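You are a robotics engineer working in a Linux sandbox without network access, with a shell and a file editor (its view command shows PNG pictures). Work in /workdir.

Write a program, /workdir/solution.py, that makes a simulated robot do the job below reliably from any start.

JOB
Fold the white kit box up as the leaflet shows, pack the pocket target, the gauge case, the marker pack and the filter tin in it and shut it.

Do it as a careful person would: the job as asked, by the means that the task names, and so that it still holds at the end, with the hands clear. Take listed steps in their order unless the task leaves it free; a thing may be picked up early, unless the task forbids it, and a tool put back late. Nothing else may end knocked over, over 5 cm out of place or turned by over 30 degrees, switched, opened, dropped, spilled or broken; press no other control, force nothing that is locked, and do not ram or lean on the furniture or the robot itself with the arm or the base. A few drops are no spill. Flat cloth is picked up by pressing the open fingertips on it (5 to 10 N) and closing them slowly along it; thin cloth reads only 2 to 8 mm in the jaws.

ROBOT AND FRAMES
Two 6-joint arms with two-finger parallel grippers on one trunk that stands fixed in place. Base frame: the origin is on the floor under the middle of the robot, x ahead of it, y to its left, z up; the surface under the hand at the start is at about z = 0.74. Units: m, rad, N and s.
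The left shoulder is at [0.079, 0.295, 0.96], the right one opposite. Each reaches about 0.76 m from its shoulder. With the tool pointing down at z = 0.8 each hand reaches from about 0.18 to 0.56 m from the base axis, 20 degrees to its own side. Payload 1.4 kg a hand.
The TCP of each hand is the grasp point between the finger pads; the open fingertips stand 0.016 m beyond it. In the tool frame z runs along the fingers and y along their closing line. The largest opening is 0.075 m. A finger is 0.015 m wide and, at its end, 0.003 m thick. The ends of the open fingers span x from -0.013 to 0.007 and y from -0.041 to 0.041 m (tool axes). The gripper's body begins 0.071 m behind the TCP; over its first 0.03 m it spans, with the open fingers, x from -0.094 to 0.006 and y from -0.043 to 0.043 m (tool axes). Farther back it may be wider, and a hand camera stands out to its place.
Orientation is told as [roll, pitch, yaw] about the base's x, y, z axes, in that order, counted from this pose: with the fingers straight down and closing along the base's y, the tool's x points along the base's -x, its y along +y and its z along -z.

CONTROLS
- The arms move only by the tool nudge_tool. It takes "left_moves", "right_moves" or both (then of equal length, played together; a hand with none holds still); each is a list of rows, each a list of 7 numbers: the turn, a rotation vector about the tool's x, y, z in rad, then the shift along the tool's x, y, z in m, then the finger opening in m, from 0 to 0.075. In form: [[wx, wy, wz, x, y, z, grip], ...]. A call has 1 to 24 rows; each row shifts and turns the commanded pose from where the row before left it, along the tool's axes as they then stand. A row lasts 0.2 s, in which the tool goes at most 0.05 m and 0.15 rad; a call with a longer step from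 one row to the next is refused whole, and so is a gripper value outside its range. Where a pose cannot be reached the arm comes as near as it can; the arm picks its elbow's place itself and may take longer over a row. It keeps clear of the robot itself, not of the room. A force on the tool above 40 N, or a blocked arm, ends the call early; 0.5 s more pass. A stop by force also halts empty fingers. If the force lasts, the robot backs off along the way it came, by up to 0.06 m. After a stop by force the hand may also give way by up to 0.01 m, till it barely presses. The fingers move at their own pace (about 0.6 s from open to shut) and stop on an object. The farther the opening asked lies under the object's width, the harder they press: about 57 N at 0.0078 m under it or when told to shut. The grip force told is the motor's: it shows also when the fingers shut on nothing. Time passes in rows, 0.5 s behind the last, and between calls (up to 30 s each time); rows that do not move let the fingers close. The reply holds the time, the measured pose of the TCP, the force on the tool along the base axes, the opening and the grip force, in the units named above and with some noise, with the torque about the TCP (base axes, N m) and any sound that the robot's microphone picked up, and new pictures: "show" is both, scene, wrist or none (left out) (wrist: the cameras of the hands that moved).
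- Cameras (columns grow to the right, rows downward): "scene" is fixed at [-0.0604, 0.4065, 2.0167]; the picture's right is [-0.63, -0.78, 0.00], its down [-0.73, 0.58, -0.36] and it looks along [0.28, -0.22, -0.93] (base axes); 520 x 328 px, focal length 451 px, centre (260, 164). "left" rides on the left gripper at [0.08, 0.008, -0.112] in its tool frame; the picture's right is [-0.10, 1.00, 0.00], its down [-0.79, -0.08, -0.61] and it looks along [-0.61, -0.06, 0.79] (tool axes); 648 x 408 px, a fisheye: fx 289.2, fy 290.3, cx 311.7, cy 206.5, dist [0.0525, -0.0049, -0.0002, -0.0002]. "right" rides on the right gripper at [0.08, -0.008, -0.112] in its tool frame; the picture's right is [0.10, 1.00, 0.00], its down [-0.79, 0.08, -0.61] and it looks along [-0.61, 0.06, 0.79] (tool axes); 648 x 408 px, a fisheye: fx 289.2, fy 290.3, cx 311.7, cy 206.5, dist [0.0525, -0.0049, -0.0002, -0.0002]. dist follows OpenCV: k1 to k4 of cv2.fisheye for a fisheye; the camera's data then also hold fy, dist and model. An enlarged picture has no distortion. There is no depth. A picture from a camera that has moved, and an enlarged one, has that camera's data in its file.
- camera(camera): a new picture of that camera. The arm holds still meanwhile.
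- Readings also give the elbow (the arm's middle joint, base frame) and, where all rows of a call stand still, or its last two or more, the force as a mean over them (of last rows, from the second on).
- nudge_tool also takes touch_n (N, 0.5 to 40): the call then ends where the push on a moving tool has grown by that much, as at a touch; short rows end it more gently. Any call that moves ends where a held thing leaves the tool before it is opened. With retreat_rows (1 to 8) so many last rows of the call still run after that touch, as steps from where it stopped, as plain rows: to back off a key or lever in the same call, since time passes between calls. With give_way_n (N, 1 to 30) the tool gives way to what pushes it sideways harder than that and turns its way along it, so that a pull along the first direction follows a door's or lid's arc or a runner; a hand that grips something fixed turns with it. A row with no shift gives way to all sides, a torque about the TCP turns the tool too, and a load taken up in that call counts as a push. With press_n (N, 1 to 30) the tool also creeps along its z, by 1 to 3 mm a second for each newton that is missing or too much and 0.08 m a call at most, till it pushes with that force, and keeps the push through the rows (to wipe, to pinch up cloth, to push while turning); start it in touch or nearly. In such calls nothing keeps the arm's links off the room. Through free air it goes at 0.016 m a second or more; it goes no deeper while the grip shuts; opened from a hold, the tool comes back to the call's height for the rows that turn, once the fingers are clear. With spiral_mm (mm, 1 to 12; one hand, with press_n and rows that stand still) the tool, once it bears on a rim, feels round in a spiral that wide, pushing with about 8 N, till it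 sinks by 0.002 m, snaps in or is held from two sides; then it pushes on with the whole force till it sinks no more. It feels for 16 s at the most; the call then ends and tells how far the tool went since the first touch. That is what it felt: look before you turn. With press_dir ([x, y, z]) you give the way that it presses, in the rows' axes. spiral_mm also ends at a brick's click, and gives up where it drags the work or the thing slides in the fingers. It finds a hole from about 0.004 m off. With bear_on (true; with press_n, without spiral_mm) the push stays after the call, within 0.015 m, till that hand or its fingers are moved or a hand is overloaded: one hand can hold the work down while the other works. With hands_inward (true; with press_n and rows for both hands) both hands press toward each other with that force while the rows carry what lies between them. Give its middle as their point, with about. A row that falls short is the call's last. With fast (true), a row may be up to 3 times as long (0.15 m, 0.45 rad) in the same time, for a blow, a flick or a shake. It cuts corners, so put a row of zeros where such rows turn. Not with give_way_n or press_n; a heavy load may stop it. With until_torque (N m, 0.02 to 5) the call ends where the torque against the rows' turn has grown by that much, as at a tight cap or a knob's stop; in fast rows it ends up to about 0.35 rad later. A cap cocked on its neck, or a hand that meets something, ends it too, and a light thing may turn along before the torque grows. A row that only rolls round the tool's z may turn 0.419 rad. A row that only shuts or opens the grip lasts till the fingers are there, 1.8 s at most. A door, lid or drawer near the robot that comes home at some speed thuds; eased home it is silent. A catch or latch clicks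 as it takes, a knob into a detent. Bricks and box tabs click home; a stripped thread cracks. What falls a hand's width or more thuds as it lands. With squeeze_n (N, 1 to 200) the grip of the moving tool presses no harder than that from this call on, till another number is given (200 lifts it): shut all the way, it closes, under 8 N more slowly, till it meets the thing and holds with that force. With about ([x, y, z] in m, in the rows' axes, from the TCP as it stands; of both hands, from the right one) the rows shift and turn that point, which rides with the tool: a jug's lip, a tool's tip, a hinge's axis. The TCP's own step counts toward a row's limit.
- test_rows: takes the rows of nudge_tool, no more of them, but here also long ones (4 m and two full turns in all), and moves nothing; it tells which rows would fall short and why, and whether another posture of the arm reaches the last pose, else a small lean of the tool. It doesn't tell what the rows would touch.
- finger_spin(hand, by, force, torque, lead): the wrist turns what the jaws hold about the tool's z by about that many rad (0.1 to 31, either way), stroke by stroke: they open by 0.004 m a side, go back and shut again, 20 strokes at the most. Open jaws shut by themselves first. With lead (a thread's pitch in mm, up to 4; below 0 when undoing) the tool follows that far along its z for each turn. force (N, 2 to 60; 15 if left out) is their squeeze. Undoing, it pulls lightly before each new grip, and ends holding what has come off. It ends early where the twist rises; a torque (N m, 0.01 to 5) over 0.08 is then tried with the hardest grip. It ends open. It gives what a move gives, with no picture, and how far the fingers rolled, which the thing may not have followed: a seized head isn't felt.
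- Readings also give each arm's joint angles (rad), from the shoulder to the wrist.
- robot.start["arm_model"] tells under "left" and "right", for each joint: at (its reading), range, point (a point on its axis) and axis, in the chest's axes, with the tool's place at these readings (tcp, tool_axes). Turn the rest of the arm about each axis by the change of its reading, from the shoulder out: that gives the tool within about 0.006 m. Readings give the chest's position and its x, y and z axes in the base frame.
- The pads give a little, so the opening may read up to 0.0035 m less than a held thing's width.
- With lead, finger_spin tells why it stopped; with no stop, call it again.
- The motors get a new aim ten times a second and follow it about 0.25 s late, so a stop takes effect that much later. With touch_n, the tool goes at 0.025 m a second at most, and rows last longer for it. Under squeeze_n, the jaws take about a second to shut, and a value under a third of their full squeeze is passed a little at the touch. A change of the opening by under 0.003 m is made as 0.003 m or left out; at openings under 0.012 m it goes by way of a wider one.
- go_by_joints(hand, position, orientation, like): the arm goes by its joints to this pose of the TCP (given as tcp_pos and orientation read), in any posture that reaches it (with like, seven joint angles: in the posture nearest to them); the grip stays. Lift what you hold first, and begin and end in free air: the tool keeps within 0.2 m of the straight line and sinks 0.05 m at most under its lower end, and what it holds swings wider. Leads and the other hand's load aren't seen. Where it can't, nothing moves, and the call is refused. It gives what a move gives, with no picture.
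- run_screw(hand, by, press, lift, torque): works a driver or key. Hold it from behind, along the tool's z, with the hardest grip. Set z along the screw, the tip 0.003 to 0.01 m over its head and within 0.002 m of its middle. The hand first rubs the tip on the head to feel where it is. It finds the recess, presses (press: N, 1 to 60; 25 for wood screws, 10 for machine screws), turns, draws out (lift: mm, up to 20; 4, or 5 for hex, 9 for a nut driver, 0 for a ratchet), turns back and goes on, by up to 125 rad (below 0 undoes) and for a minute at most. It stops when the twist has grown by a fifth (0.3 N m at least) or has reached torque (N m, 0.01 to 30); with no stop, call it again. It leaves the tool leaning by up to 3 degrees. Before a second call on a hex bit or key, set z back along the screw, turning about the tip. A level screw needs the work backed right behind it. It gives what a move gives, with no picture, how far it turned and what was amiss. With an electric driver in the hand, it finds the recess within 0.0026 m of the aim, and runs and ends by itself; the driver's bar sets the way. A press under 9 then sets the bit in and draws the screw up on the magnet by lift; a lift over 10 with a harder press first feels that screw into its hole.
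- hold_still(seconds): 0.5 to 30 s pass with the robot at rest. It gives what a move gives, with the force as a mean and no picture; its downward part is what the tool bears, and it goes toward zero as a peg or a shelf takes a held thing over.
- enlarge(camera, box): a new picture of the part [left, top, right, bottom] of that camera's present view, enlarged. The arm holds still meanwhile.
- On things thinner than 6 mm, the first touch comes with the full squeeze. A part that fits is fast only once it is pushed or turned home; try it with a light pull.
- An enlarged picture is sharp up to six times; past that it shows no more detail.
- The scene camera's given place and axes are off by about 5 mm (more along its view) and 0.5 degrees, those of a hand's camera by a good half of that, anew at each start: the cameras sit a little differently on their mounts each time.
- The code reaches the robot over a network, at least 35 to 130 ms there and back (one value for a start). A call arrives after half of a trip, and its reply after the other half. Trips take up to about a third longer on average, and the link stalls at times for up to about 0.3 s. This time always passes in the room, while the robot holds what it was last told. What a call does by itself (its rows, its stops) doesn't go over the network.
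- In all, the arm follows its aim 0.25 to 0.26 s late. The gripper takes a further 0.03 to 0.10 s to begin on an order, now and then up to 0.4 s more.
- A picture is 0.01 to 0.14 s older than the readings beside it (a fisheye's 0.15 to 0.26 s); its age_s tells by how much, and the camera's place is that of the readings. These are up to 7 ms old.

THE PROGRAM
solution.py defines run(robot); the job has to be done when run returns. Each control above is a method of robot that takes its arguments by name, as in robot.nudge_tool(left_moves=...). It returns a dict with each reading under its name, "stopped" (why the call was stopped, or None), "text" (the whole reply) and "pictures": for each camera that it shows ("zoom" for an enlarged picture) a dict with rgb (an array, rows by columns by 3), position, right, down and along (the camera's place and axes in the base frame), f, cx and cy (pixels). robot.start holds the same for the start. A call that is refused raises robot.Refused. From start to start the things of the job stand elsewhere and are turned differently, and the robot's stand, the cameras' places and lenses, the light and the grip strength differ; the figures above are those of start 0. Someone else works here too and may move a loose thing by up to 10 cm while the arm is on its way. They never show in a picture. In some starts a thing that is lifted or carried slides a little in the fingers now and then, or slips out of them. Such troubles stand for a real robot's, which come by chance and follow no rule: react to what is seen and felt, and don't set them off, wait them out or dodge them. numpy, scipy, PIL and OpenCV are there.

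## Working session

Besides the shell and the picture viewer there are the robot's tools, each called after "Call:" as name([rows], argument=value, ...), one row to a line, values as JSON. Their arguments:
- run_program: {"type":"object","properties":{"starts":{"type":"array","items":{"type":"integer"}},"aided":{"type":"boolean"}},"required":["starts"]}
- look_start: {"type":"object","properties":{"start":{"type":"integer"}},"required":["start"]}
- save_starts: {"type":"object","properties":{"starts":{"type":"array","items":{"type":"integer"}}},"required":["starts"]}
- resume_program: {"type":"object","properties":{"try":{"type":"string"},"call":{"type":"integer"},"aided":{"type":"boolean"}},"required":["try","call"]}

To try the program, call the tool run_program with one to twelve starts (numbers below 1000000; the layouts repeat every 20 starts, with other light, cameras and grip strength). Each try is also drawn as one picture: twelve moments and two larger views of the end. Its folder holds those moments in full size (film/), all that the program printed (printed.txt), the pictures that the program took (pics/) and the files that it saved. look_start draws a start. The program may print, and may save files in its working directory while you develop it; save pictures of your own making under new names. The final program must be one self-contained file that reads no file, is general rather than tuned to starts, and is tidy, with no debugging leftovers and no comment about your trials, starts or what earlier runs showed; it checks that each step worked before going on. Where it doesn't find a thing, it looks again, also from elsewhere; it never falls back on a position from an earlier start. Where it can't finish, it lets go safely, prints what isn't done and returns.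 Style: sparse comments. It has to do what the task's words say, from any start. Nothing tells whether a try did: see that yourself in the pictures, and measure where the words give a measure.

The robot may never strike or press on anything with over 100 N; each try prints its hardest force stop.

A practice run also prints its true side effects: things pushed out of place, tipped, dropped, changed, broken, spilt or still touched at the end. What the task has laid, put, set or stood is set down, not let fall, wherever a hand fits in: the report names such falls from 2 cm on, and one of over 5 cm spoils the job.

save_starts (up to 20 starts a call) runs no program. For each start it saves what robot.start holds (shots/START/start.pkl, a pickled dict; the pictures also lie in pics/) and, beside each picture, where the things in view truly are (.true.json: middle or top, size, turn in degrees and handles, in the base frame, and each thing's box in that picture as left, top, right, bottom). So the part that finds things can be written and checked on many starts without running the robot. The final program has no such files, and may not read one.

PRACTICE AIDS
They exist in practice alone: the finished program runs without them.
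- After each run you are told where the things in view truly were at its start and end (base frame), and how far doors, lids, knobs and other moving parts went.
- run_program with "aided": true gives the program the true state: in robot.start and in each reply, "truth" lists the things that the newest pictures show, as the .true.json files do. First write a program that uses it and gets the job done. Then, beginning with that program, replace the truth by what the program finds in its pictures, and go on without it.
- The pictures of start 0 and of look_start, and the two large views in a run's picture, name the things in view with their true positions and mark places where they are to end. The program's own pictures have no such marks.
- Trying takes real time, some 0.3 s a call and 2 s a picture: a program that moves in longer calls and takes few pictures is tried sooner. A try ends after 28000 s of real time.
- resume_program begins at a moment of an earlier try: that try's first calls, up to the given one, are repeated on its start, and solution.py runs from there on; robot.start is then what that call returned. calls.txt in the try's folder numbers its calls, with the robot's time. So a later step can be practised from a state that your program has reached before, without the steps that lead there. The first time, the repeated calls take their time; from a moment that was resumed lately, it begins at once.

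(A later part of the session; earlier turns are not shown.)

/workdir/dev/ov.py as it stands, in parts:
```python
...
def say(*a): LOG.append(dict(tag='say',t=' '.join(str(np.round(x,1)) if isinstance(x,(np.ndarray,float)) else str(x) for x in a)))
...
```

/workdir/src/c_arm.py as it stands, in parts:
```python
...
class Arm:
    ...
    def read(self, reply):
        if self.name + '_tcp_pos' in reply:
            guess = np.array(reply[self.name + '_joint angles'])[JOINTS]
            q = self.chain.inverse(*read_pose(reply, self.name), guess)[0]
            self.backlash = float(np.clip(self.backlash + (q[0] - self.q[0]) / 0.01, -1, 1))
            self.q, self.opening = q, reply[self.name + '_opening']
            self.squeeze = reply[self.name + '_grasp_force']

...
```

```bash
cd /workdir/dev; tail -22 ../runs/115_start147/say.txt | cut -c1-260; echo; grep -n "^look\|^FAULT\|== saved" ../runs/115_start164/say.txt | cut -c1-210 | tail -48
```

```text
  339 lift_lid.wait   
  340 back.lift_lid L[2 209 191] e[2 -0 -2] F[-1 -0 1] w[0 0 -0] o2.1/54 flap=50 back=51  
  341 back.lift_lid L[2 207 191] e[2 -2 -2] F[-1 -0 1] w[-0 -0 -1] o49.5/0 back=40  
  342 back.lift_lid L[-21 203 226] e[-0 1 -0] F[-0 0 0] w[-0 0 0] o49.5/0   
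  343 park.swing   
  344 park.swing L[-81 450 259] e[1 -2 -1] F[-0 0 0] w[-0 0 -0] o49.5/0   
  345 back.rise R[-5 -1 6] e[1 1 3] F[-0 -1 -4] w[1 -0 -0] o0.0/37   
  346 back.rise R[-40 -39 122] e[-1 0 0] F[0 -0 -0] w[0 0 0] o0.0/36   
  347 view.swing R[-43 -46 237] e[-0 2 -2] F[0 0 -1] w[0 1 0] o75.0/0   
  348 view.swing R[-26 -32 239] e[2 -1 -0] F[-0 0 -0] w[-0 -0 -0] o75.0/0   
  349 view.swing R[-31 -30 236] e[-3 1 -3] F[0 -0 1] w[-0 1 0] o75.0/0   
look 349 back_wall.back NOT FOUND
  350 view.swing R[-42 -50 239] e[1 -3 0] F[-0 0 0] w[-0 0 0] o75.0/0   
  351 view.swing R[-27 -32 238] e[2 -1 -1] F[-0 0 -0] w[-0 -0 -0] o75.0/0   
  352 view.swing R[-29 -30 235] e[-1 1 -4] F[0 0 -1] w[-0 1 0] o75.0/0   
look 352 back_wall.back NOT FOUND
  353 view.swing R[-45 -53 258] e[2 -1 -2] F[0 0 -1] w[-1 0 -0] o75.0/0   
  354 view.swing R[-29 -33 260] e[2 0 0] F[1 0 -2] w[-0 -0 -0] o75.0/0   
  355 view.swing R[-32 -33 255] e[-1 0 -5] F[0 0 -1] w[-0 1 0] o75.0/0   
look 355 back_wall.back NOT FOUND
END FAILED 355 Unfinished('the box is not to be seen') ['back_wall', 'repeat', 'repeat', 'back', 'look']
  356 release.rise L[-80 451 272] e[1 -1 -1] F[-0 0 0] w[-0 -0 -0] o49.5/0   

87:look 78 sides.side [413 319 178] sideR=79 1.6s ERR [0 -0 -0] 
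101:look 91 sides.side [413 319 178] sideR=96 fearR=-41 bearR=-41 1.7s ERR [0 -0 0] 
114:look 103 sides.place [392 320 180] sideR=91 0.9s ERR [-0 -0 0] 
122:FAULT 110 sides stopped in row 3 (left hand): the arm was blocked (hand on something outside); the commanded pose is now the measured one ['side', 'pinch', 'lever', 'line']
129:look 116 sides.side [393 321 180] sideL=11 1.1s ERR [-0 0 0] 
136:FAULT 122 sides stopped in row 6 (left hand): the force on the tool passed its limit at 40 N (the readings are from after the stop); the commanded pose is now the measured one ['side', 'pinch', 'lever', 'li
143:look 128 sides.side [387 319 181] sideL=16 1.5s ERR [0 -1 1] 
151:FAULT 135 sides stopped in row 6 (left hand): the arm was blocked (hand on something outside); the commanded pose is now the measured one ['side', 'flatten', 'line', 'line']
158:look 141 sides.side [357 317 185] sideL=77 1.0s ERR [0 -1 1] 
172:look 154 sides.side [357 318 185] sideL=94 fearL=-37 bearL=-37 1.8s ERR [0 -1 1] 
185:look 166 sides.place [385 320 180] sideL=91 1.1s ERR [1 -1 0] 
186:== saved sides at call 166 t=393
193:look 172 ears.ear [384 320 180]  1.1s ERR [0 -0 0] 
206:look 185 ears.ear [384 320 180] fearL=89 1.4s ERR [0 -1 0] 
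219:look 199 ears.ear [384 320 180] fearR=89 1.5s ERR [-0 -1 0] 
223:look 202 ears.ear [384 320 180]  1.1s ERR [0 -1 0] 
227:FAULT 205 ears left hand out of reach, approached as far as the arm can: row 3 (row 3: the arm would meet the robot's body; short by 0.011 m and 0.0 rad) ['ear', 'swing_ear', 'line', 'line']
240:look 217 ears.ear [384 321 180]  1.1s ERR [0 -1 0] 
244:look 220 ear.place [384 320 180]  1.9s ERR [-0 -2 0] 
264:look 239 ears.ear [407 321 180]  1.0s ERR [0 -2 -0] 
277:look 252 ears.ear [407 321 180] bearR=89 1.8s ERR [-0 -1 0] 
290:look 265 ears.ear [407 321 180] bearL=89 0.8s ERR [-0 -1 0] 
291:== saved ears at call 265 t=661
295:look 268 front_wall.front [407 322 180]  3.8s ERR [-0 -0 0] 
308:look 280 front_wall.front [407 322 180] top=4 inner=10 3.6s ERR [-0 -0 0] inner-3 fearL+15
326:look 298 front_wall.front [407 323 180] front=44 top=7 inner=43 sideL=85 2.9s ERR [-0 0 0] top+4 inner-5
349:look 322 front_wall.front [407 323 180] front=90 top=81 inner=100 sideL=90 4.1s ERR [-0 0 0] top-7 inner+9 sideL+6
354:== saved front_wall at call 326 t=792
358:look 329 turn_round.place [407 323 180]  1.1s ERR [-0 1 0] top-7 inner+8
371:look 343 turn_round.place [391 71 1]  1.0s ERR [1 -3 -0] top-7 inner+8
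372:== saved turn_round at call 343 t=841
376:look 346 lid_creases.tuck [390 74 1]  0.9s ERR [0 1 -0] top-7 inner+8
389:look 358 lid_creases.tuck [391 75 1] wingR=10 0.7s ERR [1 1 -0] top-7 inner+8
402:look 370 lid_creases.tuck [385 72 2] wingR=19 3.7s ERR [1 1 0] top-7 inner+8 sideL+3
414:look 382 lid_creases.tuck [367 72 4]  1.3s ERR [1 0 0] front+3 top-7 inner+8
427:look 394 lid_creases.tuck [363 70 6] wingR=24 1.8s ERR [0 1 1] top-7 inner+8 sideL+3
442:look 409 lid_creases.tuck [355 70 4] wingR=96 3.2s ERR [-0 1 -0] top-7 inner+8
447:FAULT 413 lid_creases left hand out of reach, approached as far as the arm can: row 3 (row 3: the arm would meet the robot's body; short by 0.003 m and 0.017 rad) ['tuck', 'pinch', 'lever', 'line']
456:look 421 lid_creases.tuck [355 70 4]  1.0s ERR [0 1 -0] top-7 inner+8
460:look 424 tuck.place [356 66 4]  4.0s ERR [1 -3 -0] top-7 inner+8
473:look 436 lid_creases.tuck [407 74 -0]  0.7s ERR [1 0 -0] top-7 inner+8
479:FAULT 441 lid_creases stopped in row 1 (left hand): the force on the tool passed its limit at 40 N (the readings are from after the stop); the commanded pose is now the measured one ['tuck', 'pinch', 'lever
486:look 447 lid_creases.tuck [407 74 0]  2.6s ERR [1 0 0] top-7 inner+8
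499:look 459 lid_creases.tuck [406 74 0] wingL=11 2.4s ERR [1 0 0] top-7 inner+8
512:look 471 lid_creases.tuck [406 74 0] wingL=19 2.6s ERR [1 0 -0] top-7 inner+8
517:FAULT 475 lid_creases stopped in row 2 (left hand): the force on the tool passed its limit at 40 N (the readings are from after the stop); the commanded pose is now the measured one ['tuck', 'pinch', 'take'
524:look 481 lid_creases.tuck [407 74 0]  0.9s ERR [2 0 0] top-7 inner+7
529:FAULT 485 lid_creases stopped in row 4 (left hand): the force on the tool passed its limit at 40 N (the readings are from after the stop); the commanded pose is now the measured one ['tuck', 'pinch', 'take'
```

```bash
cd /workdir; cat src/d_fold.py
```

```text
# ---------------------------------------------------------------- single folds

class Folder(Motion):
    """The left hand's ways of bending a crease. Card springs back by nearly half, so they overbend."""

    def __init__(self, robot):
        super().__init__(robot)
        self.box, self.room, self.setbacks = Box([0.4, 0.2, 180]), None, 0

    def room_at(self, points):
        """How far the mat is free round these points; below zero, how far they lie over something."""
        return map_coordinates(self.room, (points[:, :2] - GROUND[0, 0, :2]).T / CELL, order=1, mode='nearest')

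    def fits(self, pose):
        """Whether the hand reaches a pose with its body clear of things that rise as steeply as the leaflet."""
        corners = pose[0] + np.array(list(product((-0.094, 0.006), (-0.043, 0.043), [-0.085]))) @ pose[1].T
        return (self.room_at(corners) + (corners[:, 2] - TABLE) * 0.57).min() > 0.01 and self.left.reaches(pose)

    def lever_poses(self, box, name, edge, side):
        c, first = box.crease(name, edge), max(0.0, box[name])
        inset = min(0.02, 0.068 - c.width)
        pivot = c.point - c.out * inset + UP * HALF
        depth = (c.edge(first) - pivot) @ c.way(90 - np.degrees(2 * HALF / (c.width + inset)))

        def pose(deg, gap=0.0, down=0.0, inward=0.0, above=0.0):
            span = c.edge(deg) - pivot
            tilt = np.degrees(np.arctan2(span @ UP, span @ c.out) - np.arcsin(depth / norm(span)))
            width = np.sqrt(span @ span - depth ** 2)
            middle = pivot + c.way(tilt) * (width + max(0, gap)) / 2 + UP * above
            force = -UP * down - c.out * inward
            torque = (np.cross(pivot - middle, force) * min(1, 0.8 + (deg - first) / 15)
                      + c.axis * 0.3 * min(1, (deg - first) / 19))
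            return middle, tool(-c.way(tilt + 90), side), np.clip(width + gap, 0, OPEN), wrench(force, torque)

        return pose, first, most(lambda deg: self.left.reaches(pose(deg + 6)), 18, 48)

    def lever(self, name, edge, side):
        """Stand one fingertip inside a crease, clamp the other on the flat panel's edge and tip the hand over."""
        arm, (pose, first, last) = self.left, self.lever_poses(self.box, name, edge, side)
        down = max(19, 25 - 3 * self.setbacks)
        self.swing(arm, *pose(first, above=0.07)[:2], grip=pose(first, 0.006)[2])
        self.line(arm, [pose(first, 0.006, above=0.004)], rest=1, squeeze_n=19)
        self.line(arm, [pose(first, 0.006, 2)] * 2 + [pose(first, 0.006, 12, 1), pose(first, 0.006, down, 6)], rest=1)
        p, R, _, push = pose(first, 0, down, 6)
        self.line(arm, [(p, R, 0, push)], grip=0, rest=4)
        self.line(arm, [pose(deg, -1, down, 6) for deg in np.linspace(first, last, 7)[1:]], turn=0.14, loose=True)
        (p, R), grip = arm.tip(), arm.opening + 0.01
        self.line(arm, [(p, R, arm.grip, arm.push * 0.55)], loose=True)
        p = p + R[:, 1] * np.sign(R[2, 1]) * 0.005
        self.line(arm, [(p, R, grip, -UP * 8), (p, R, grip, -UP * 2)], grip=grip, squeeze_n=200, loose=True)
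        self.line(arm, [(p - R[:, 2] * 0.02 + UP * 0.01, R), (p + UP * 0.07, tool(-UP, side))], step=0.03)

    def take(self, name, edge, side, depth=0.014):
        """Close the fingers over a half-raised panel, rising with it; gives the pinch's distance from the crease."""
        arm, c, first = self.left, self.box.crease(name, edge), min(80, self.box[name])

        def pose(deg, hand, gap, down=3.0, out=0.0, above=0.0):
            start = min(depth, ((c.edge(first) - c.point) @ UP - 0.0035 * cos(hand)) / sin(hand))
            bite = start + (depth - start) * min(1, (deg - first) / 30)
            width = (bite * sin(hand - deg) + 0.003) / cos(hand - deg)
            grip = np.clip(width + gap, 0.012, OPEN) * (width + gap > 0.007)  # narrow openings are not kept to
            p = c.edge(deg) - c.way(hand) * (bite - above) + c.out * out - c.way(hand - 90) * min(OPEN, width + max(0, gap)) / 2
            torque = c.axis * 0.3 * min(1, (deg - first) / max(20, first))
            return p, tool(-c.way(hand), side), grip, wrench(-UP * down, torque)

        held = 90 - most(lambda lean: all(self.fits(pose(first, 88 - lean, 0.02, 5, 0.008, above)) for above in (0, 0.05)),
                         0, np.clip(55 - first, 0, 25))
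        p, R, grip, _ = pose(first, held, 0.02, 0, 0.008, 0.05)
        self.swing(arm, p, R, grip=grip)
        self.line(arm, [pose(first, held, 0.02, 0, 0.008, 0.002)], rest=1, squeeze_n=200)
        self.line(arm, [pose(first, held, 0.01, 2, 0.003), pose(first, held, 0.004), pose(first, held, 0),
                        pose(first, held, -0.003), pose(first + 3, held, -0.006)], rest=2, loose=True)
        self.line(arm, [pose(deg, held, -0.007) for deg in np.linspace(first + 3, held, 9)[1:]]
                  + [pose(deg, deg, -0.004) for deg in np.linspace(held, 90, 4)[1:]], rest=2, loose=True)
        if arm.squeeze < 35:
            self.set_grip(arm, 0, rest=3, loose=True)
        if not 0.001 < arm.opening < 0.005:
            self.let_go(arm)
            return None
        off = arm.tip()[0] - c.point
        self.box = self.box.moved(self.box.pose + c.out * (off @ c.out))
        return max(off @ UP, c.width - 0.017)

    def let_go(self, arm, grip=0.05):
        p, R = arm.aim()
        self.line(arm, [(p, R, grip)], grip=grip, rest=1, loose=True)
        self.line(arm, [(p + UP * 0.05, R)])

    def carry(self, path, torque=np.zeros(3)):
        """Take the pinched card through poses (x, y, yaw, lift)."""
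        arm, box = self.left, self.box
        p, R = arm.aim()
        p, R, torque = (p - box.at(0, 0)) @ box.R, box.R.T @ R, torque @ box.R
        a, waypoints = np.r_[box.pose, 0.0], []
        for b in np.array(path):
            b[2] = a[2] + wrap(b[2] - a[2])
            for f in np.linspace(0, 1, int(abs(b[2] - a[2]) / 4) + 2)[1:]:
                x, y, yaw, lift = a + f * (b - a)
                Q = about(UP, yaw)
                waypoints.append((np.r_[x, y, TABLE + lift] + Q @ p, Q @ R, 0, wrench(UP * 0, Q @ torque)))
            a = b
        self.line(arm, waypoints, turn=0.11, rest=2)
        p, *more = waypoints[-1]
        self.line(arm, [(p + (p - arm.tip()[0]) * [1, 1, 0], *more)], rest=1)
        self.line(arm, [(arm.tip()[0] * [1, 1, 0] + p * UP, *more)])
        self.box = box.moved(a[:3])

    def overfold(self, name, edge, side, r, last):
        """Turn the pinched panel over by the wrist."""
        arm, c = self.left, self.box.crease(name, edge)

        def pose(deg, torque=0.3):
            return c.point + c.way(deg) * r, tool(-c.way(deg), side), 0, wrench(-UP * 3, c.axis * torque)

        last = most(lambda deg: arm.reaches(pose(deg + 6)), 90, last)
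        self.line(arm, [pose(deg) for deg in np.linspace(90, last, 7)[1:]], step=0.006, rest=3)
        self.line(arm, [pose(deg, 0.3 * (deg - 80) / (last - 80)) for deg in np.linspace(last, 90, 5)[1:]], turn=0.13)
        self.let_go(arm)

    def flatten(self, name, edge, side, r, weight, seconds=0, last=152):
        """Turn the pinched panel over, then roll onto the outer fingertip and press it down."""
        arm, c = self.left, self.box.crease(name, edge)

        def pose(deg, hand, newtons=0.0, torque=0.0, gap=-0.01):
            width = (c.width - r) * sin(deg - hand) + 0.003 * cos(deg - hand)
            finger = -c.way(hand + 90) * width / 2
            force = newtons * (c.way(deg + 90) - c.way(deg) * np.interp(deg, (115, 135, 150), (0.75, 0.6, 0.4)))
            return (c.point + r * c.way(deg) - HALF * c.way(deg + 90) - finger, tool(-c.way(hand), side),
                    max(0, width + gap), wrench(force, c.axis * torque + np.cross(finger, force)))

        turn = most(lambda deg: arm.reaches(pose(deg + 5, deg + 5)), 100, 138)
        self.line(arm, [pose(90 + f * (turn - 90), 90 + f * (turn - 90), 8 * f, 0.3 * (1 - f))
                        for f in np.linspace(0, 1, 7)[1:]], step=0.007, turn=0.14, rest=1)
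        for part in np.split(np.linspace(0, 1, 9)[1:], 2):
            self.line(arm, [pose(turn + (last - turn) * min(1, f * 1.4), turn + (100 - turn) * f ** 1.5,
                                 9 + (weight - 9) * f * f, 0, -0.003 + 0.012 * f) for f in part],
                      step=0.005, rest=2, loose=True)
        if seconds:
            self.wait(seconds)
        self.line(arm, [pose(last - 10, 95, 8, 0, 0.01), pose(120, 95, 3, 0, 0.02), pose(95, 95, 0, 0, 0.03)],
                  step=0.008, loose=True)
        p, R = arm.aim()
        self.line(arm, [(p + UP * 0.04, R)])

    def crush(self, name, edge, side, last):
        """Set the shut fingertips on a standing panel's edge, draw it over and press it down."""
        arm, c, first, R = self.left, self.box.crease(name, edge), self.box[name], tool(-UP, side)

        def pose(deg, down, above=0.0, share=1.0):
            p = (c.point + c.width * c.way(deg) + UP * (HALF * abs(cos(deg)) + above)
                 + c.out * MM * np.clip((deg - 90) / 60, 0, 1))
            torque = min(0.3, 0.005 * (deg - first)) * share
            inward = np.clip((torque + down * c.width * cos(deg)) / (c.width * sin(deg)), 0, 0.6 * down)
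            return p, R, 0, -UP * down - c.out * inward

        self.swing(arm, *pose(first, 0, 0.04)[:2], grip=0)
        self.line(arm, [pose(first, 0, 0.004)], rest=1)
        self.line(arm, [pose(first, 2), pose(first + 3, 5)], rest=1)
        self.line(arm, [pose(deg, np.interp(deg, (90, 120, 140), (6, 8, 12)))
                        for deg in np.linspace(first + 3, 140, 9)[1:]], step=0.005, rest=2)
        for down in (20, 26, 30, 30, 30):
            deg = 180 - np.degrees(np.arcsin(np.clip(((arm.tip()[0] - c.point) @ UP - 0.0013) / c.width, 0, 1)))
            if deg > last:
                break
            self.line(arm, [pose(deg + 1, down)], step=0.005, rest=10)
        self.line(arm, [pose(deg, 12), pose(140, 7, 0, 0.7), pose(120, 5, 0, 0.4), pose(100, 3, 0, 0.1),
                        pose(92, 0, 0, 0)], step=0.006)
        self.line(arm, [(arm.aim()[0] + UP * 0.04, R)])

    def swing_ear(self, name, last, seconds, depth=0.014):
        """Take an ear by its faces and swing it about its upright crease."""
        arm, box = self.left, self.box
        side, end = 1 if name[-1] == 'R' else -1, -1 if name[0] == 'f' else 1
        corner, first, wall = box.at(side * 91.5, end * 83.2, 1.5), box[name], box['side' + name[-1]]

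        def turned(leaning, deg):
            return about(box.way(0, -side), leaning - 90) @ about(UP, side * end * deg)

        def pose(deg, leaning, grip=0.0, torque=0.0, above=0.001):
            Q, R = turned(leaning, deg), turned(stand, max(deg, least)) @ tool(-UP, box.way(0, -side * end))
            top = corner + Q @ (box.way(0, end) * 0.039 + UP * 0.0456)
            p = top + (R[:, 2] - Q @ UP / cos(leaning - stand)) * depth / 2 - R[:, 2] * above
            return p, R, grip, wrench(UP * 0, UP * side * end * torque)

        for least, stand in [(a, b) for a in (-90, -15, 0, 15, 30) for b in np.linspace(min(wall, 90), 90, 4)]:
            if arm.reaches(pose(first, wall, above=0.06)) and arm.reaches(pose(first, wall)):
                break
        grip = 0.045 if first < 60 else 0.025
        self.swing(arm, *pose(first, wall, above=0.06)[:2], grip=grip)
        self.line(arm, [pose(first, wall, grip, above=0)], rest=1)
        held = max(first, least) + 5
        self.line(arm, [pose(first, wall, 0.025, above=0), pose(held + 10, wall, 0.02, above=0),
                        pose(held + 3, (wall + stand) / 2, 0.008, above=0), pose(held, stand)],
                  step=0.008, rest=2, loose=True)
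        self.line(arm, [pose(deg, stand, 0, 0.08 * np.sign(last - held)) for deg in np.linspace(held, last, 16)[1:]],
                  turn=0.14, rest=3)
        self.wait(seconds)
        self.line(arm, [pose(deg, stand) for deg in np.linspace(last, 88, 6)[1:]], turn=0.14)
        self.let_go(arm, 0.03)

    def raise_front(self, X, r):
        """Pull the front wall up by the pinched inner wall."""
        box = self.box

        def pose(front, total, inward, down, torque):
            p, R = box.bent(front=front, top=(total - front) / 2, inner=(total - front) / 2).on('inner', X, -139 - r / MM)
            return p, tool(R[:, 1], box.way(1, 0)), 0, wrench(box.way(0, inward, -down), box.way(-torque, 0))

        for stage in ((0, 100, 5, 2, 0.35), (15, 115, 7, 2, 0.35), (35, 132, 7, 2, 0.3), (60, 145, 6, 2, 0.1)):
            self.line(self.left, [pose(*stage)], step=0.006)
        self.line(self.left, [pose(88, 146, 6, 2, 0)], step=0.006, rest=8)
        self.line(self.left, [pose(70, 125, 3, 1, 0), pose(50, 95, 0, 0, 0)], step=0.008)
        self.let_go(self.left)

    def roll_in(self, X=55):
        """Push the inner wall over and down with one fingertip, then clamp the double wall."""
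        arm, box = self.left, self.box
        front, roll = box['front'], box['roll']

        def pose(front, total, tilt, grip, inward, down, gap=0.0):
            top = np.interp(total, (50, 130, 180), (0, 15, 90))
            p, _ = box.bent(front=front, top=top, inner=total - top).on('inner', X, -179.5, -3.5 - gap)
            finger, force = box.way(0, cos(tilt), sin(tilt)) * grip / 2, box.way(0, inward, -down)
            return (p - finger, tool(box.way(0, sin(tilt), -cos(tilt)), box.way(1, 0)), grip,
                    wrench(force, np.cross(finger, force)))

        def behind(front, tilt, grip, inward):
            p, _ = box.bent(front=front).on('front', X, -124, -2.5)
            R = tool(box.way(0, sin(tilt), -cos(tilt)), box.way(1, 0))
            return p + box.way(0, cos(tilt), sin(tilt)) * grip / 2, R, grip, box.way(0, inward)

        if front > 70:
            self.swing(arm, box.at(X, -83.2, 100), tool(-UP, box.way(1, 0)), grip=0.05)
        elif roll > 85:  # the inner wall would come down on the ears, so the other finger raises the front wall first
            p, R, grip, _ = behind(front - 15, 30, 0.064, 0)
            self.swing(arm, p - R[:, 2] * 0.06, R, grip=grip)
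            self.line(arm, [(p, R), behind(70, 25, grip, 3), behind(90, 22, grip, 6), behind(90, 22, 0.044, 6)],
                      step=0.008, rest=2, loose=True)
            front, roll = 90, min(roll, 115)
        else:
            p, R, grip, _ = pose(front, roll, 20, 0.05, 0, 0, 10)
            self.swing(arm, p + UP * 0.04, R, grip=grip)
            self.line(arm, [(p, R)], rest=1)
        stages = ((front + 8, roll + 8, 20, 0.05, 2, 1), (70, roll + 12, 20, 0.05, 3, 3), (86, roll + 22, 20, 0.05, 3, 6),
                  (88, 90, 15, 0.048, 2, 9), (88, 110, 10, 0.046, 0, 11), (88, 130, 5, 0.045, -3, 11),
                  (88, 145, 0, 0.04, -5, 9))
        for f, total, *rest in stages[7 if box['front'] > 70 else 4 if roll > 85 else 0:]:
            front, roll = max(front, f), max(roll, total)
            self.line(arm, [pose(front, min(roll, 145), *rest)], step=0.006, rest=1, loose=True)
            if box.local(arm.tip()[0])[1] < box.local(arm.aim()[0])[1] - 20:
                raise Fault('the finger has slipped off the inner wall')
        for grip, Z, down in ((0.03, 26, 8), (0.022, 25, 6), (0.014, 24, 6), (0, 23, 6)):
            self.line(arm, [(box.at(X, -83.2, Z), tool(-UP, box.way(1, 0)), grip, -UP * down)],
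                      step=0.003, rest=3, loose=True)

    def seat_tabs(self, X=58):
        """With the fingers round the double wall, lean the hand on its top till the tabs click."""
        arm, box = self.left, self.box

        def pose(lean, down, grip, Z=17):
            return (box.at(X, -83.2, Z), tool(box.way(sin(lean), 0, -cos(lean)), box.way(1, 0)), grip,
                    wrench(-UP * down, np.cross(box.way(-0.13, 0), -UP * down)))

        self.line(arm, [pose(0, 0, 0.01), pose(21, 0, 0.01)], step=0.004, grip=0.01, rest=2, loose=True)
        again = ((8, 0.006), (8, 0.0095), (27, 0.0095), (32, 0.0095), (32, 0.013))
        for down, grip in ((15, 0.01), (25, 0.01), (30, 0.01), (30, 0.0135)) + again * 3:
            self.line(arm, [pose(22, down, grip)], step=0.004, grip=grip, rest=2, loose=True)
            if self.heard.count('click') > 1:
                break
        self.line(arm, [pose(22, 30, 0.014)] * 3 + [pose(22, 0, 0.014), pose(10, 0, 0.03), pose(0, 0, 0.04),
                                                    pose(0, 0, 0.04, 80)], grip=0.014, loose=True)

    def lift_lid(self, last=96):
        """Pinch the lid's flap and swing lid and back wall up about the back crease."""
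        arm, box = self.left, self.box

        def pose(back, flap, grip=0.0, torque=0.0, pull=0.0, above=0.0):
            p, R = box.bent(back=back, lid=0, flap=flap).on('flap', 0, 321.7 + above)
            force = box.way(0, -sin(back), cos(back)) * torque / 0.21 + box.way(0, cos(back), sin(back)) * pull
            return p, about(R[:, 2], 32) @ tool(-R[:, 1], box.way(-1, 0)), grip, force

        first, flap = box['back'], np.clip(box['flap'], 45, 80)
        self.swing(arm, *pose(first, flap, above=55)[:2], grip=0.035)
        self.line(arm, [pose(first, flap, 0.035), pose(first, flap + 5, 0.012)], rest=1)
        self.line(arm, [pose(first, flap + 5)], grip=0, rest=3)
        self.line(arm, [pose(deg, 80 - 55 * deg / last, 0, 0.2, 4) for deg in np.linspace(first, last, 13)], rest=1)
        self.wait(8)
        self.line(arm, [pose(deg, 80 - 55 * deg / last) for deg in np.linspace(last, last * 0.55, 4)[1:]], rest=1)
        p, R = arm.aim()
        self.line(arm, [(p, R, 0.05)], grip=0.05, rest=1)
        self.line(arm, [(p - R[:, 2] * 0.04, R)])
        self.box = box.bent(back=45, flap=50)
```

```bash
cd /workdir/dev; ls; sed -n '372,402p;473,545p' ../runs/115_start164/say.txt | cut -c1-190
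```

```text
arm.py
base.py
br.py
c1.py
c2.py
c3.py
d1.py
data.py
dbg.py
dry.py
dry2.py
dryall.sh
e1.py
e2.py
e3.py
ed.py
fit006.pkl
head.py
job.py
kin.py
l1.py
last.sh
lib.py
map.npy
mk.py
mk2.py
model.py
move.py
move_old.py
new.py
off.py
ov.py
pin.py
pk.sh
py
r.sh
sheet.py
show.py
sm.sh
t1.py
t10.py
t11.py
t12.py
t13.py
t2.py
t20.py
t21.py
t22.py
t23.py
t24.py
t25.py
t26.py
t27.py
t28.py
t29.py
t3.py
t30.py
t31.py
t32.py
t33.py
t34.py
t4.py
t40.py
t5.py
t6.py
t7.py
t8.py
t9.py
track.py
txt.py
x1.py
x2.py
x3.py
x4.py
x5.py
x6.py
x7.py
x8.py
x_body.py
xb2.py
xl.py
y1.py
y2.py
y3.py
y4.py
y5.py
y6.py
y7.py
y8.py
y9.py
z1.py
z2.py
z3.py
== saved turn_round at call 343 t=841
  344 view.swing L[-14 239 148] e[-0 -1 -2] F[-0 -0 2] w[0 0 0] o74.6/0   
  345 view.swing L[-13 238 148] e[0 -2 -2] F[-0 0 1] w[-0 0 -0] o74.6/0   
  346 view.swing L[-13 239 148] e[-0 -0 -2] F[-0 0 -0] w[0 -0 0] o74.6/0   
look 346 lid_creases.tuck [390 74 1]  0.9s ERR [0 1 -0] top-7 inner+8
  347 lever.swing   
  348 lever.swing L[95 229 70] e[-2 -1 -2] F[-0 -0 2] w[0 0 -0] o65.6/0   
  349 pinch.lever L[97 230 5] e[-3 -0 -1] F[0 -0 2] w[0 0 0] o65.6/0   
  350 pinch.lever L[92 229 -1] e[-8 -1 -2] F[-3 -0 -23] w[-0 1 0] o65.3/0   
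  351 pinch.lever L[94 229 1] e[-3 -1 -1] F[-4 -0 -24] w[-0 0 0] o58.4/16   
  352 pinch.lever L[84 230 14] e[-6 -0 -2] F[-1 1 -14] w[-0 1 0] o40.8/0 wingR=10  
  353 pinch.lever L[69 230 4] e[-15 -0 -9] F[-2 0 -10] w[-1 3 0] o0.0/0   
  354 pinch.lever L[95 231 19] e[6 1 3] F[-2 -0 -0] w[-0 -1 -0] o50.6/0   
  355 pinch.lever L[87 228 84] e[-2 -2 -2] F[-0 0 0] w[0 0 -0] o50.9/0   
  356 view.swing L[-10 238 149] e[3 -1 -1] F[-1 0 1] w[-0 -1 -0] o74.9/0   
  357 view.swing L[-14 238 148] e[-1 -1 -2] F[-0 0 1] w[-0 0 -0] o74.9/0   
  358 view.swing L[-14 241 148] e[-1 1 -2] F[-0 -0 1] w[-0 0 0] o74.9/0   
look 358 lid_creases.tuck [391 75 1] wingR=10 0.7s ERR [1 1 -0] top-7 inner+8
  359 lever.swing   
  360 lever.swing L[95 230 70] e[-1 0 -1] F[-0 -0 1] w[-0 0 -0] o64.8/0   
  361 pinch.lever L[97 230 4] e[-2 0 -1] F[0 -0 1] w[0 0 0] o64.8/0   
  362 pinch.lever L[90 230 -3] e[-9 -0 -4] F[-4 -0 -23] w[-0 2 0] o64.6/0   
  363 pinch.lever L[93 229 1] e[-3 -1 -1] F[-4 0 -25] w[-0 0 0] o57.8/16   
  364 pinch.lever L[88 230 12] e[-4 -0 -2] F[-2 0 -15] w[-1 1 0] o46.6/4 BOX[378 70 1] wingR=40  
  365 pinch.lever L[88 229 11] e[0 -0 -1] F[-3 0 -12] w[-1 -0 0] o36.0/15 BOX[374 68 2] wingR=30  
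  366 pinch.lever L[101 229 18] e[9 -1 4] F[-2 -0 0] w[-0 -2 -1] o56.8/0 wingR=19  
  367 pinch.lever L[89 229 82] e[-4 -1 -2] F[0 -0 2] w[0 0 -0] o57.0/0   
  368 view.swing L[-9 238 149] e[4 -1 -1] F[-1 0 1] w[-0 -1 -0] o74.9/0   
  369 view.swing L[-15 238 149] e[-2 -2 -1] F[-0 0 1] w[-0 0 -0] o74.9/0   
  370 view.swing L[-14 242 149] e[-1 2 -1] F[-0 -0 2] w[0 -0 0] o74.9/0   
look 370 lid_creases.tuck [385 72 2] wingR=19 3.7s ERR [1 1 0] top-7 inner+8 sideL+3
look 436 lid_creases.tuck [407 74 -0]  0.7s ERR [1 0 -0] top-7 inner+8
  437 lever.swing   
  438 lever.swing L[-97 230 71] e[-1 0 -0] F[-0 0 -0] w[-0 -0 0] o65.9/0   
  439 pinch.lever L[-101 231 6] e[-1 1 0] F[0 -0 1] w[-0 0 0] o65.9/0   
  440 pinch.lever L[-100 229 4] e[-1 -1 3] F[5 1 -26] w[-0 1 0] o65.9/0   
  441 pinch.lever L[-105 233 6] e[-0 1 -0] F[0 0 0] w[-0 0 0] o63.0/0   !! stopped in row 1 (left hand): the force on the tool passed its limit at 40 N (the readings are from after the stop)
FAULT 441 lid_creases stopped in row 1 (left hand): the force on the tool passed its limit at 40 N (the readings are from after the stop); the commanded pose is now the measured one ['tuck',
  442 release.set_grip L[-102 232 6] e[2 -0 -0] F[-0 -0 1] w[-0 -1 0] o75.0/0   
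  443 release.rise L[-103 232 120] e[2 1 -2] F[-1 -1 4] w[-1 -1 -0] o75.0/0   
  444 view.swing   
  445 view.swing L[-14 238 148] e[-0 -2 -2] F[0 0 1] w[-0 0 -0] o75.0/0   
  446 view.swing L[-13 238 149] e[-0 -2 -1] F[-0 0 1] w[-0 0 0] o75.0/0   
  447 view.swing L[-14 241 149] e[-0 1 -1] F[-0 -0 1] w[0 -0 0] o75.0/0   
look 447 lid_creases.tuck [407 74 0]  2.6s ERR [1 0 0] top-7 inner+8
  448 lever.swing   
  449 lever.swing L[-98 231 72] e[-2 1 0] F[-0 -0 1] w[-0 -0 0] o65.0/0   
  450 pinch.lever L[-102 230 5] e[-2 0 -0] F[0 0 -1] w[-0 0 0] o65.0/0   
  451 pinch.lever L[-101 229 4] e[-1 -1 3] F[5 1 -23] w[-0 0 0] o65.0/0   
  452 pinch.lever L[-97 230 4] e[-1 0 3] F[5 0 -22] w[-0 0 0] o55.2/18 BOX[395 71 0]  
  453 pinch.lever L[-84 230 13] e[6 0 -3] F[3 -0 -18] w[-0 -1 -1] o40.3/0 wingL=10  
  454 pinch.lever L[-70 231 4] e[15 1 -9] F[1 -1 -8] w[-0 -3 -1] o0.0/12   
  455 pinch.lever L[-94 230 19] e[-5 -0 3] F[1 -0 -1] w[-0 1 0] o50.6/0   
  456 pinch.lever L[-89 230 85] e[-0 -0 -1] F[-0 0 0] w[-0 -0 -0] o50.6/0   
  457 view.swing L[-13 239 150] e[-0 -1 -0] F[0 -0 -1] w[0 0 -0] o74.6/0   
  458 view.swing L[-13 239 150] e[0 -1 -0] F[0 -0 -0] w[-0 0 -0] o74.6/0   
  459 view.swing L[-14 240 149] e[-1 1 -1] F[-0 -0 1] w[-0 -0 0] o74.6/0   
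look 459 lid_creases.tuck [406 74 0] wingL=11 2.4s ERR [1 0 0] top-7 inner+8
  460 lever.swing   
  461 lever.swing L[-98 232 72] e[-2 2 1] F[0 -0 0] w[0 0 -0] o64.6/0   
  462 pinch.lever L[-101 230 7] e[-2 -0 2] F[0 1 -3] w[-0 0 0] o64.6/0   
  463 pinch.lever L[-102 229 4] e[-3 -1 3] F[5 1 -22] w[-0 0 0] o64.6/0   
  464 pinch.lever L[-98 230 4] e[-1 -0 3] F[5 1 -22] w[-0 0 -0] o54.2/16   
  465 pinch.lever L[-99 228 12] e[-7 -2 -1] F[4 0 -18] w[-0 2 -1] o36.6/16 wingL=38  
  466 pinch.lever L[-101 228 13] e[-1 -0 1] F[2 0 -10] w[0 0 -0] o36.3/14   
  467 pinch.lever L[-107 228 16] e[-3 0 2] F[0 0 -3] w[0 1 0] o46.1/0 wingL=18  
  468 pinch.lever L[-103 228 83] e[0 -0 -1] F[-0 0 1] w[-0 0 0] o46.2/0   
  469 view.swing L[-13 239 150] e[0 -1 -0] F[0 -0 -1] w[0 0 -0] o75.0/0   
  470 view.swing L[-13 238 150] e[-0 -1 -0] F[0 0 0] w[-0 0 -0] o75.0/0   
  471 view.swing L[-13 240 149] e[-0 1 -1] F[-0 -0 1] w[-0 -0 0] o75.0/0   
look 471 lid_creases.tuck [406 74 0] wingL=19 2.6s ERR [1 0 -0] top-7 inner+8
  472 take.swing   
  473 take.swing L[-122 232 57] e[2 2 1] F[-1 -1 3] w[-0 0 0] o41.0/0   
  474 pinch.take L[-110 230 11] e[0 -0 1] F[0 0 -1] w[-0 0 -0] o41.0/0   
  475 pinch.take L[-111 230 9] e[-0 0 -0] F[0 0 0] w[-0 0 0] o31.2/0   !! stopped in row 2 (left hand): the force on the tool passed its limit at 40 N (the readings are from after the stop);
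FAULT 475 lid_creases stopped in row 2 (left hand): the force on the tool passed its limit at 40 N (the readings are from after the stop); the commanded pose is now the measured one ['tuck',
  476 release.set_grip L[-103 231 13] e[8 0 3] F[-1 -0 0] w[0 -2 -0] o51.2/0   
  477 release.rise L[-131 233 120] e[-0 3 -2] F[-1 -1 5] w[-0 0 0] o51.2/0   
  478 view.swing   
  479 view.swing L[-14 240 150] e[-1 0 -0] F[0 -0 0] w[-0 0 -0] o75.0/0   
  480 view.swing L[-14 238 149] e[-0 -2 -1] F[-0 0 1] w[-0 0 -0] o75.0/0   
  481 view.swing L[-14 240 149] e[-1 1 -1] F[-0 -0 1] w[0 -0 0] o75.0/0   
look 481 lid_creases.tuck [407 74 0]  0.9s ERR [2 0 0] top-7 inner+7
  482 take.swing   
  483 take.swing L[-122 231 56] e[3 1 0] F[-2 -1 5] w[-0 -0 0] o40.0/0   
  484 pinch.take L[-114 230 10] e[-2 0 0] F[1 0 -2] w[-0 1 0] o40.0/0   
  485 pinch.take L[-119 230 8] e[-0 0 -0] F[0 0 0] w[-0 0 0] o20.3/3 wingL=10  !! stopped in row 4 (left hand): the force on the tool passed its limit at 40 N (the readings are from after th
FAULT 485 lid_creases stopped in row 4 (left hand): the force on the tool passed its limit at 40 N (the readings are from after the stop); the commanded pose is now the measured one ['tuck',
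  486 release.set_grip L[-112 230 10] e[7 0 3] F[-0 -0 -1] w[0 -1 0] o40.3/0 wingL=14  
  487 release.rise L[-137 232 120] e[-0 2 -1] F[-1 -1 4] w[-0 0 0] o40.3/0   
END FAILED 487 Unfinished('strict') ['lid_creases', 'repeat', 'repeat', 'recover']
  488 release.rise L[-144 233 160] e[1 1 -3] F[-1 -1 4] w[-0 0 0] o40.3/0   
```

```bash
cd /workdir/dev; sed -n '114,158p' ../runs/115_start164/say.txt | cut -c1-170; python3 - <<'E'
import glob,re
for f in sorted(glob.glob('/workdir/runs/115*/say.txt')+glob.glob('/workdir/runs/109*/say.txt')):
    L=open(f).read().split('\n'); out=[]
    for i,l in enumerate(L):
        if 'lever.swing L' in l:
            m=re.search(r'L\[(\S+) (\S+) (\S+)\] e\[.*?\] F\[(.*?)\]',L[i+2]); 
            if not m: continue
            a=[x for x in L[i:i+16] if x.startswith('look')]
            r=re.search(r'(side|wing|flap|inner)\w*=(\d+)',a[0]) if a else None
            out.append(f"{'+' if int(m[1])>50 else '-' if int(m[1])<-50 else 'o'}{'w' if 200<int(m[2])<260 else 'f' if int(m[2])>260 else 'i' if int(m[2])<-100 else 's'}z{m[3]}>{r[2] if r else '?'}")
    print(f.split('/')[-2][-3:],sum('FAULT' in l for l in L),' '.join(out))
E
```

```text
look 103 sides.place [392 320 180] sideR=91 0.9s ERR [-0 -0 0] 
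  104 lever.swing   
  105 lever.swing L[-104 -9 68] e[1 1 -4] F[0 0 1] w[-0 -0 -0] o74.9/0   
  106 pinch.lever L[-108 -9 5] e[1 1 -1] F[-0 -0 -1] w[-0 -0 -0] o74.9/0   
  107 pinch.lever L[-101 -8 -4] e[7 2 -5] F[3 0 -22] w[0 -1 0] o74.6/0   
  108 pinch.lever L[-101 -8 1] e[4 2 -1] F[3 0 -23] w[0 -1 0] o68.5/16   
  109 pinch.lever L[-88 -9 16] e[10 1 -3] F[-1 -1 -16] w[0 -2 0] o45.3/0 sideL=11  
  110 pinch.lever L[-83 -11 13] e[0 -0 -0] F[0 0 0] w[0 -0 0] o16.2/0   !! stopped in row 3 (left hand): the arm was blocked (hand on something outside); the commanded po
FAULT 110 sides stopped in row 3 (left hand): the arm was blocked (hand on something outside); the commanded pose is now the measured one ['side', 'pinch', 'lever', 'line
  111 release.set_grip L[-88 -11 16] e[-5 0 3] F[2 0 2] w[0 1 -0] o36.2/0   
  112 release.rise L[-32 -12 120] e[2 -2 -2] F[1 1 2] w[1 -1 0] o36.2/0   
  113 view.swing   
  114 view.swing L[13 1 149] e[0 1 -1] F[-0 0 0] w[0 -0 -0] o75.0/0   
  115 view.swing L[13 2 149] e[0 1 -1] F[0 -0 1] w[0 -0 -0] o75.0/0   
  116 view.swing L[13 0 149] e[0 -1 -1] F[0 0 1] w[-0 0 0] o75.0/0   
look 116 sides.side [393 321 180] sideL=11 1.1s ERR [-0 0 0] 
  117 lever.swing   
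  118 lever.swing L[-104 -8 70] e[1 2 -1] F[0 -0 -0] w[-0 -0 -0] o75.0/0   
  119 pinch.lever L[-106 -9 4] e[1 1 -1] F[-0 0 0] w[-0 -0 -0] o75.0/0   
  120 pinch.lever L[-101 -8 1] e[7 2 -1] F[3 0 -21] w[0 -1 0] o74.7/0   
  121 pinch.lever L[-100 -8 1] e[5 2 -0] F[4 0 -21] w[0 -1 0] o66.2/16   
  122 pinch.lever L[-105 -10 20] e[0 -0 -0] F[0 0 0] w[0 -0 0] o54.4/0 BOX[378 318 -180] sideL=16  !! stopped in row 6 (left hand): the force on the tool passed its limit
FAULT 122 sides stopped in row 6 (left hand): the force on the tool passed its limit at 40 N (the readings are from after the stop); the commanded pose is now the measure
  123 release.set_grip L[-109 -10 22] e[-3 -0 3] F[1 0 0] w[0 1 -0] o74.2/0   
  124 release.rise L[-61 -11 116] e[8 -2 -6] F[-1 0 1] w[0 -2 1] o74.4/0   
  125 view.swing   
  126 view.swing L[14 3 148] e[1 2 -2] F[-0 -0 1] w[0 -0 -0] o74.4/0   
  127 view.swing L[13 2 150] e[-0 1 -0] F[-0 -0 0] w[-0 -0 -0] o74.4/0   
  128 view.swing L[14 -0 148] e[1 -1 -2] F[0 0 1] w[-0 -0 0] o74.4/0   
look 128 sides.side [387 319 181] sideL=16 1.5s ERR [0 -1 1] 
  129 take.swing   
  130 take.swing L[-124 -9 54] e[4 1 -2] F[-0 0 2] w[-0 -1 -0] o49.4/0   
  131 pinch.take L[-118 -9 7] e[2 1 -1] F[-0 0 -0] w[-0 -1 -0] o49.4/0   
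  132 pinch.take L[-123 -9 11] e[-2 1 4] F[-0 -0 -5] w[0 0 -0] o22.7/11 sideL=24  
  133 pinch.take L[-93 -9 38] e[-1 1 3] F[-1 -0 -5] w[-0 0 -0] o1.9/60 sideL=89  
  134 side.flatten L[-61 -11 26] e[3 -1 -1] F[0 -0 -10] w[0 -1 -0] o1.9/60 sideL=138 fearL=-3 bearL=-3  
  135 side.flatten L[-75 -12 34] e[0 -0 -0] F[0 0 0] w[0 -0 0] o9.8/1 BOX[373 317 -179] sideL=111 fearL=-0 bearL=-0  !! stopped in row 6 (left hand): the arm was blocked 
FAULT 135 sides stopped in row 6 (left hand): the arm was blocked (hand on something outside); the commanded pose is now the measured one ['side', 'flatten', 'line', 'lin
  136 release.set_grip L[-70 -12 30] e[5 -0 -4] F[-2 -0 -1] w[-0 -2 -0] o29.9/1 BOX[370 317 -179] sideL=103  
  137 release.rise L[7 -15 113] e[11 -5 -9] F[-3 0 2] w[0 -5 1] o29.8/0 BOX[347 316 -176] sideL=76  
  138 view.swing   
  139 view.swing L[14 1 149] e[1 1 -1] F[-0 0 1] w[-0 -0 -0] o74.9/0   
  140 view.swing L[14 1 149] e[1 0 -1] F[-0 0 -0] w[0 -0 -0] o74.9/0   
  141 view.swing L[13 -1 149] e[0 -2 -1] F[0 0 1] w[-0 0 0] o74.9/0   
look 141 sides.side [357 317 185] sideL=77 1.0s ERR [0 -1 1] 
120 3 -sz-4>? -sz-3>17 +sz0>19 oiz-3>11 oiz-2>15 +wz-6>18 -wz0>18 ofz-1>21
122 1 +sz0>14 -sz-2>12 -sz-2>18 oiz1>9 +wz-1>11 +wz-1>19 +wz-3>20 -wz2>19 ofz1>21
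124 4 +sz2>16 -sz-4>? -sz-0>8 -sz-0>15 oiz1>10 +wz-1>8 +wz-4>18 -wz1>21 ofz1>20
126 2 +sz-0>? +sz1>17 -sz-2>7 -sz-2>20 oiz0>10 +wz-3>5 +wz-5>20 +wz-3>21 -wz1>22 ofz0>19
129 7 -sz-4>8 -sz-4>16 +sz-0>? +sz0>? +sz0>17 oiz-2>11 oiz-1>13 +wz-4>4 +wz-4>17 -wz-0>19 ofz-1>19
130 3 +sz-1>19 -sz-4>9 -sz-3>16 oiz-2>? oiz0>? oiz-1>13 +wz-3>8 +wz-3>17 +wz-3>21 -wz0>20 ofz-1>20
131 2 +sz2>18 -sz-2>18 oiz2>14 +wz-4>18 -wz2>19 ofz2>21
133 1 -sz-2>18 +sz2>20 oiz0>13 +wz-1>14 -wz2>20 ofz0>20
134 2 -sz-2>18 +sz2>19 oiz2>13 +wz-4>19 -wz3>20 ofz2>22
135 2 +sz2>17 -sz-3>9 -sz-3>18 oiz2>11 oiz3>14 +wz-3>9 +wz-2>19 -wz2>20 ofz2>20
136 0 +sz2>18 -sz-2>18 oiz1>13 +wz-3>18 -wz2>19 ofz1>21
137 1 -sz-4>14 +sz1>? +sz1>17 oiz-2>11 +wz-4>9 +wz-4>17 -wz1>19 ofz-2>20
140 1 -sz-4>12 +sz0>19 oiz-2>10 oiz-1>15 +wz-3>13 -wz1>19 ofz-0>19
141 3 -sz-4>14 +sz0>? +sz1>? +sz1>16 oiz-2>12 +wz-4>14 -wz0>19 ofz-1>20
143 1 +sz-0>19 -sz-4>16 oiz-2>10 oiz-2>14 +wz-4>14 -wz1>20 ofz-2>20
145 1 +sz-1>17 -sz-3>18 oiz-2>10 +wz-2>18 -wz2>19 ofz-0>21
147 1 -sz-5>13 +sz0>18 oiz-2>9 +wz-5>16 -wz0>19 ofz-3>19
148 1 -sz-0>20 +sz1>19 oiz1>13 +wz-3>19 -wz1>19 ofz2>20
152 2 -sz-3>18 +sz0>19 oiz0>11 +wz-3>19 +wz-1>21 -wz1>19 ofz1>20
158 4 -sz-3>18 +sz0>19 oiz-1>9 +wz-5>18 +wz-1>19 +wz-1>20 -wz1>19 ofz-0>21
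159 1 -sz-3>11 -sz-3>18 +sz1>? +sz1>18 oiz-2>13 +wz-3>14 -wz1>19 ofz-1>20
164 10 +sz2>? +sz3>? +sz3>15 -sz-4>11 -sz1>16 oiz2>10 +wz-1>10 +wz-3>19 +wz-2>24 -wz5>? -wz4>? -wz4>11 -wz4>19
166 2 +sz-0>? +sz0>18 -sz-3>9 -sz-3>15 oiz-1>11 +wz-3>9 +wz-3>16 -wz1>23 ofz-1>20
169 0 -sz-2>19 +sz1>18 oiz-1>10 +wz-2>17 -wz1>21 ofz-1>20
```

```bash
cd /workdir/dev; python3 - <<'E'
import glob,re
for f in sorted(glob.glob('/workdir/runs/115*/say.txt')+glob.glob('/workdir/runs/109*/say.txt')):
    L=open(f).read().split('\n'); out=[]
    for i,l in enumerate(L):
        if l.startswith('FAULT'):
            p=L[i-1]; m=re.search(r'(\S+) [LR]\[(\S+) (\S+) (\S+)\]',p)
            k=0
            while m and m[1] in L[i-2-k]: k+=1
            why='F40' if '40 N' in l else 'blk' if 'blocked' in l else 'body' if "body" in l else 'left' if 'left the tool' in l else l.split(None,3)[3][:25]
            row=re.search(r'row (\d+)',l)
            out.append(f"{m[1].split('.')[-1] if m else '?'}#{k}r{row[1] if row else ''}@{m[2] if m else ''},{m[3] if m else ''}:{why}")
    print(f.split('/')[-2][-3:],' '.join(out))
E
```

```text
120 lever#2r1@-105,-15:F40 flatten#1r6@-73,-11:blk put#0r4@17,-204:left
122 flatten#1r6@-76,-11:blk
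124 lever#2r2@-105,-12:F40 lever#3r6@-106,-9:blk flatten#1r6@-76,-11:blk put#0r16@-31,-17:left
126 lever#2r3@112,33:F40 flatten#1r6@-78,-10:blk
129 flatten#1r6@-75,-11:blk lever#2r4@109,-10:F40 lever#2r2@114,-12:F40 set_grip#0r@68,31:the marker pack is not in set_grip#0r@63,42:the marker pack is not in set_grip#0r@68,36:the marker pack is not in set_grip#0r@68,38:the marker pack is not in
130 flatten#1r6@-76,-9:blk lever#5r2@15,-161:F40 take#1r5@-108,231:F40
131 flatten#1r6@-78,-10:blk lever#3r6@96,231:blk
133 flatten#1r6@-76,-11:blk
134 flatten#1r6@-77,-13:blk put#0r9@59,-166:left
135 lever#4r1@-103,-10:F40 flatten#1r6@-76,-10:blk
136 
137 lever#2r2@109,-13:F40
140 flatten#1r6@-75,-13:blk
141 flatten#1r6@-75,-8:blk lever#2r1@113,-11:F40 lever#2r2@112,-12:F40
143 raise_front#0r3@18,-120:left
145 take#1r3@-114,230:F40
147 flatten#1r6@-74,-12:blk
148 flatten#1r6@-78,-9:blk
152 take#0r3@119,233:blk flatten#0r8@57,228:left
158 flatten#1r6@-77,-12:blk lever#3r6@94,233:blk lever#4r1@97,231:F40 reach_for#0r11@-92,-343:body
159 lever#2r2@110,-12:F40
164 lever#2r4@111,-16:F40 lever#2r4@111,-14:F40 lever#4r3@-83,-11:blk lever#3r6@-105,-10:F40 flatten#1r6@-75,-12:blk swing_ear#0r3@116,112:body lever#1r3@-100,232:body lever#2r1@-105,233:F40 take#1r2@-111,230:F40 take#1r4@-119,230:F40
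166 lever#2r2@110,36:F40 flatten#1r6@-75,-10:blk
169 
```

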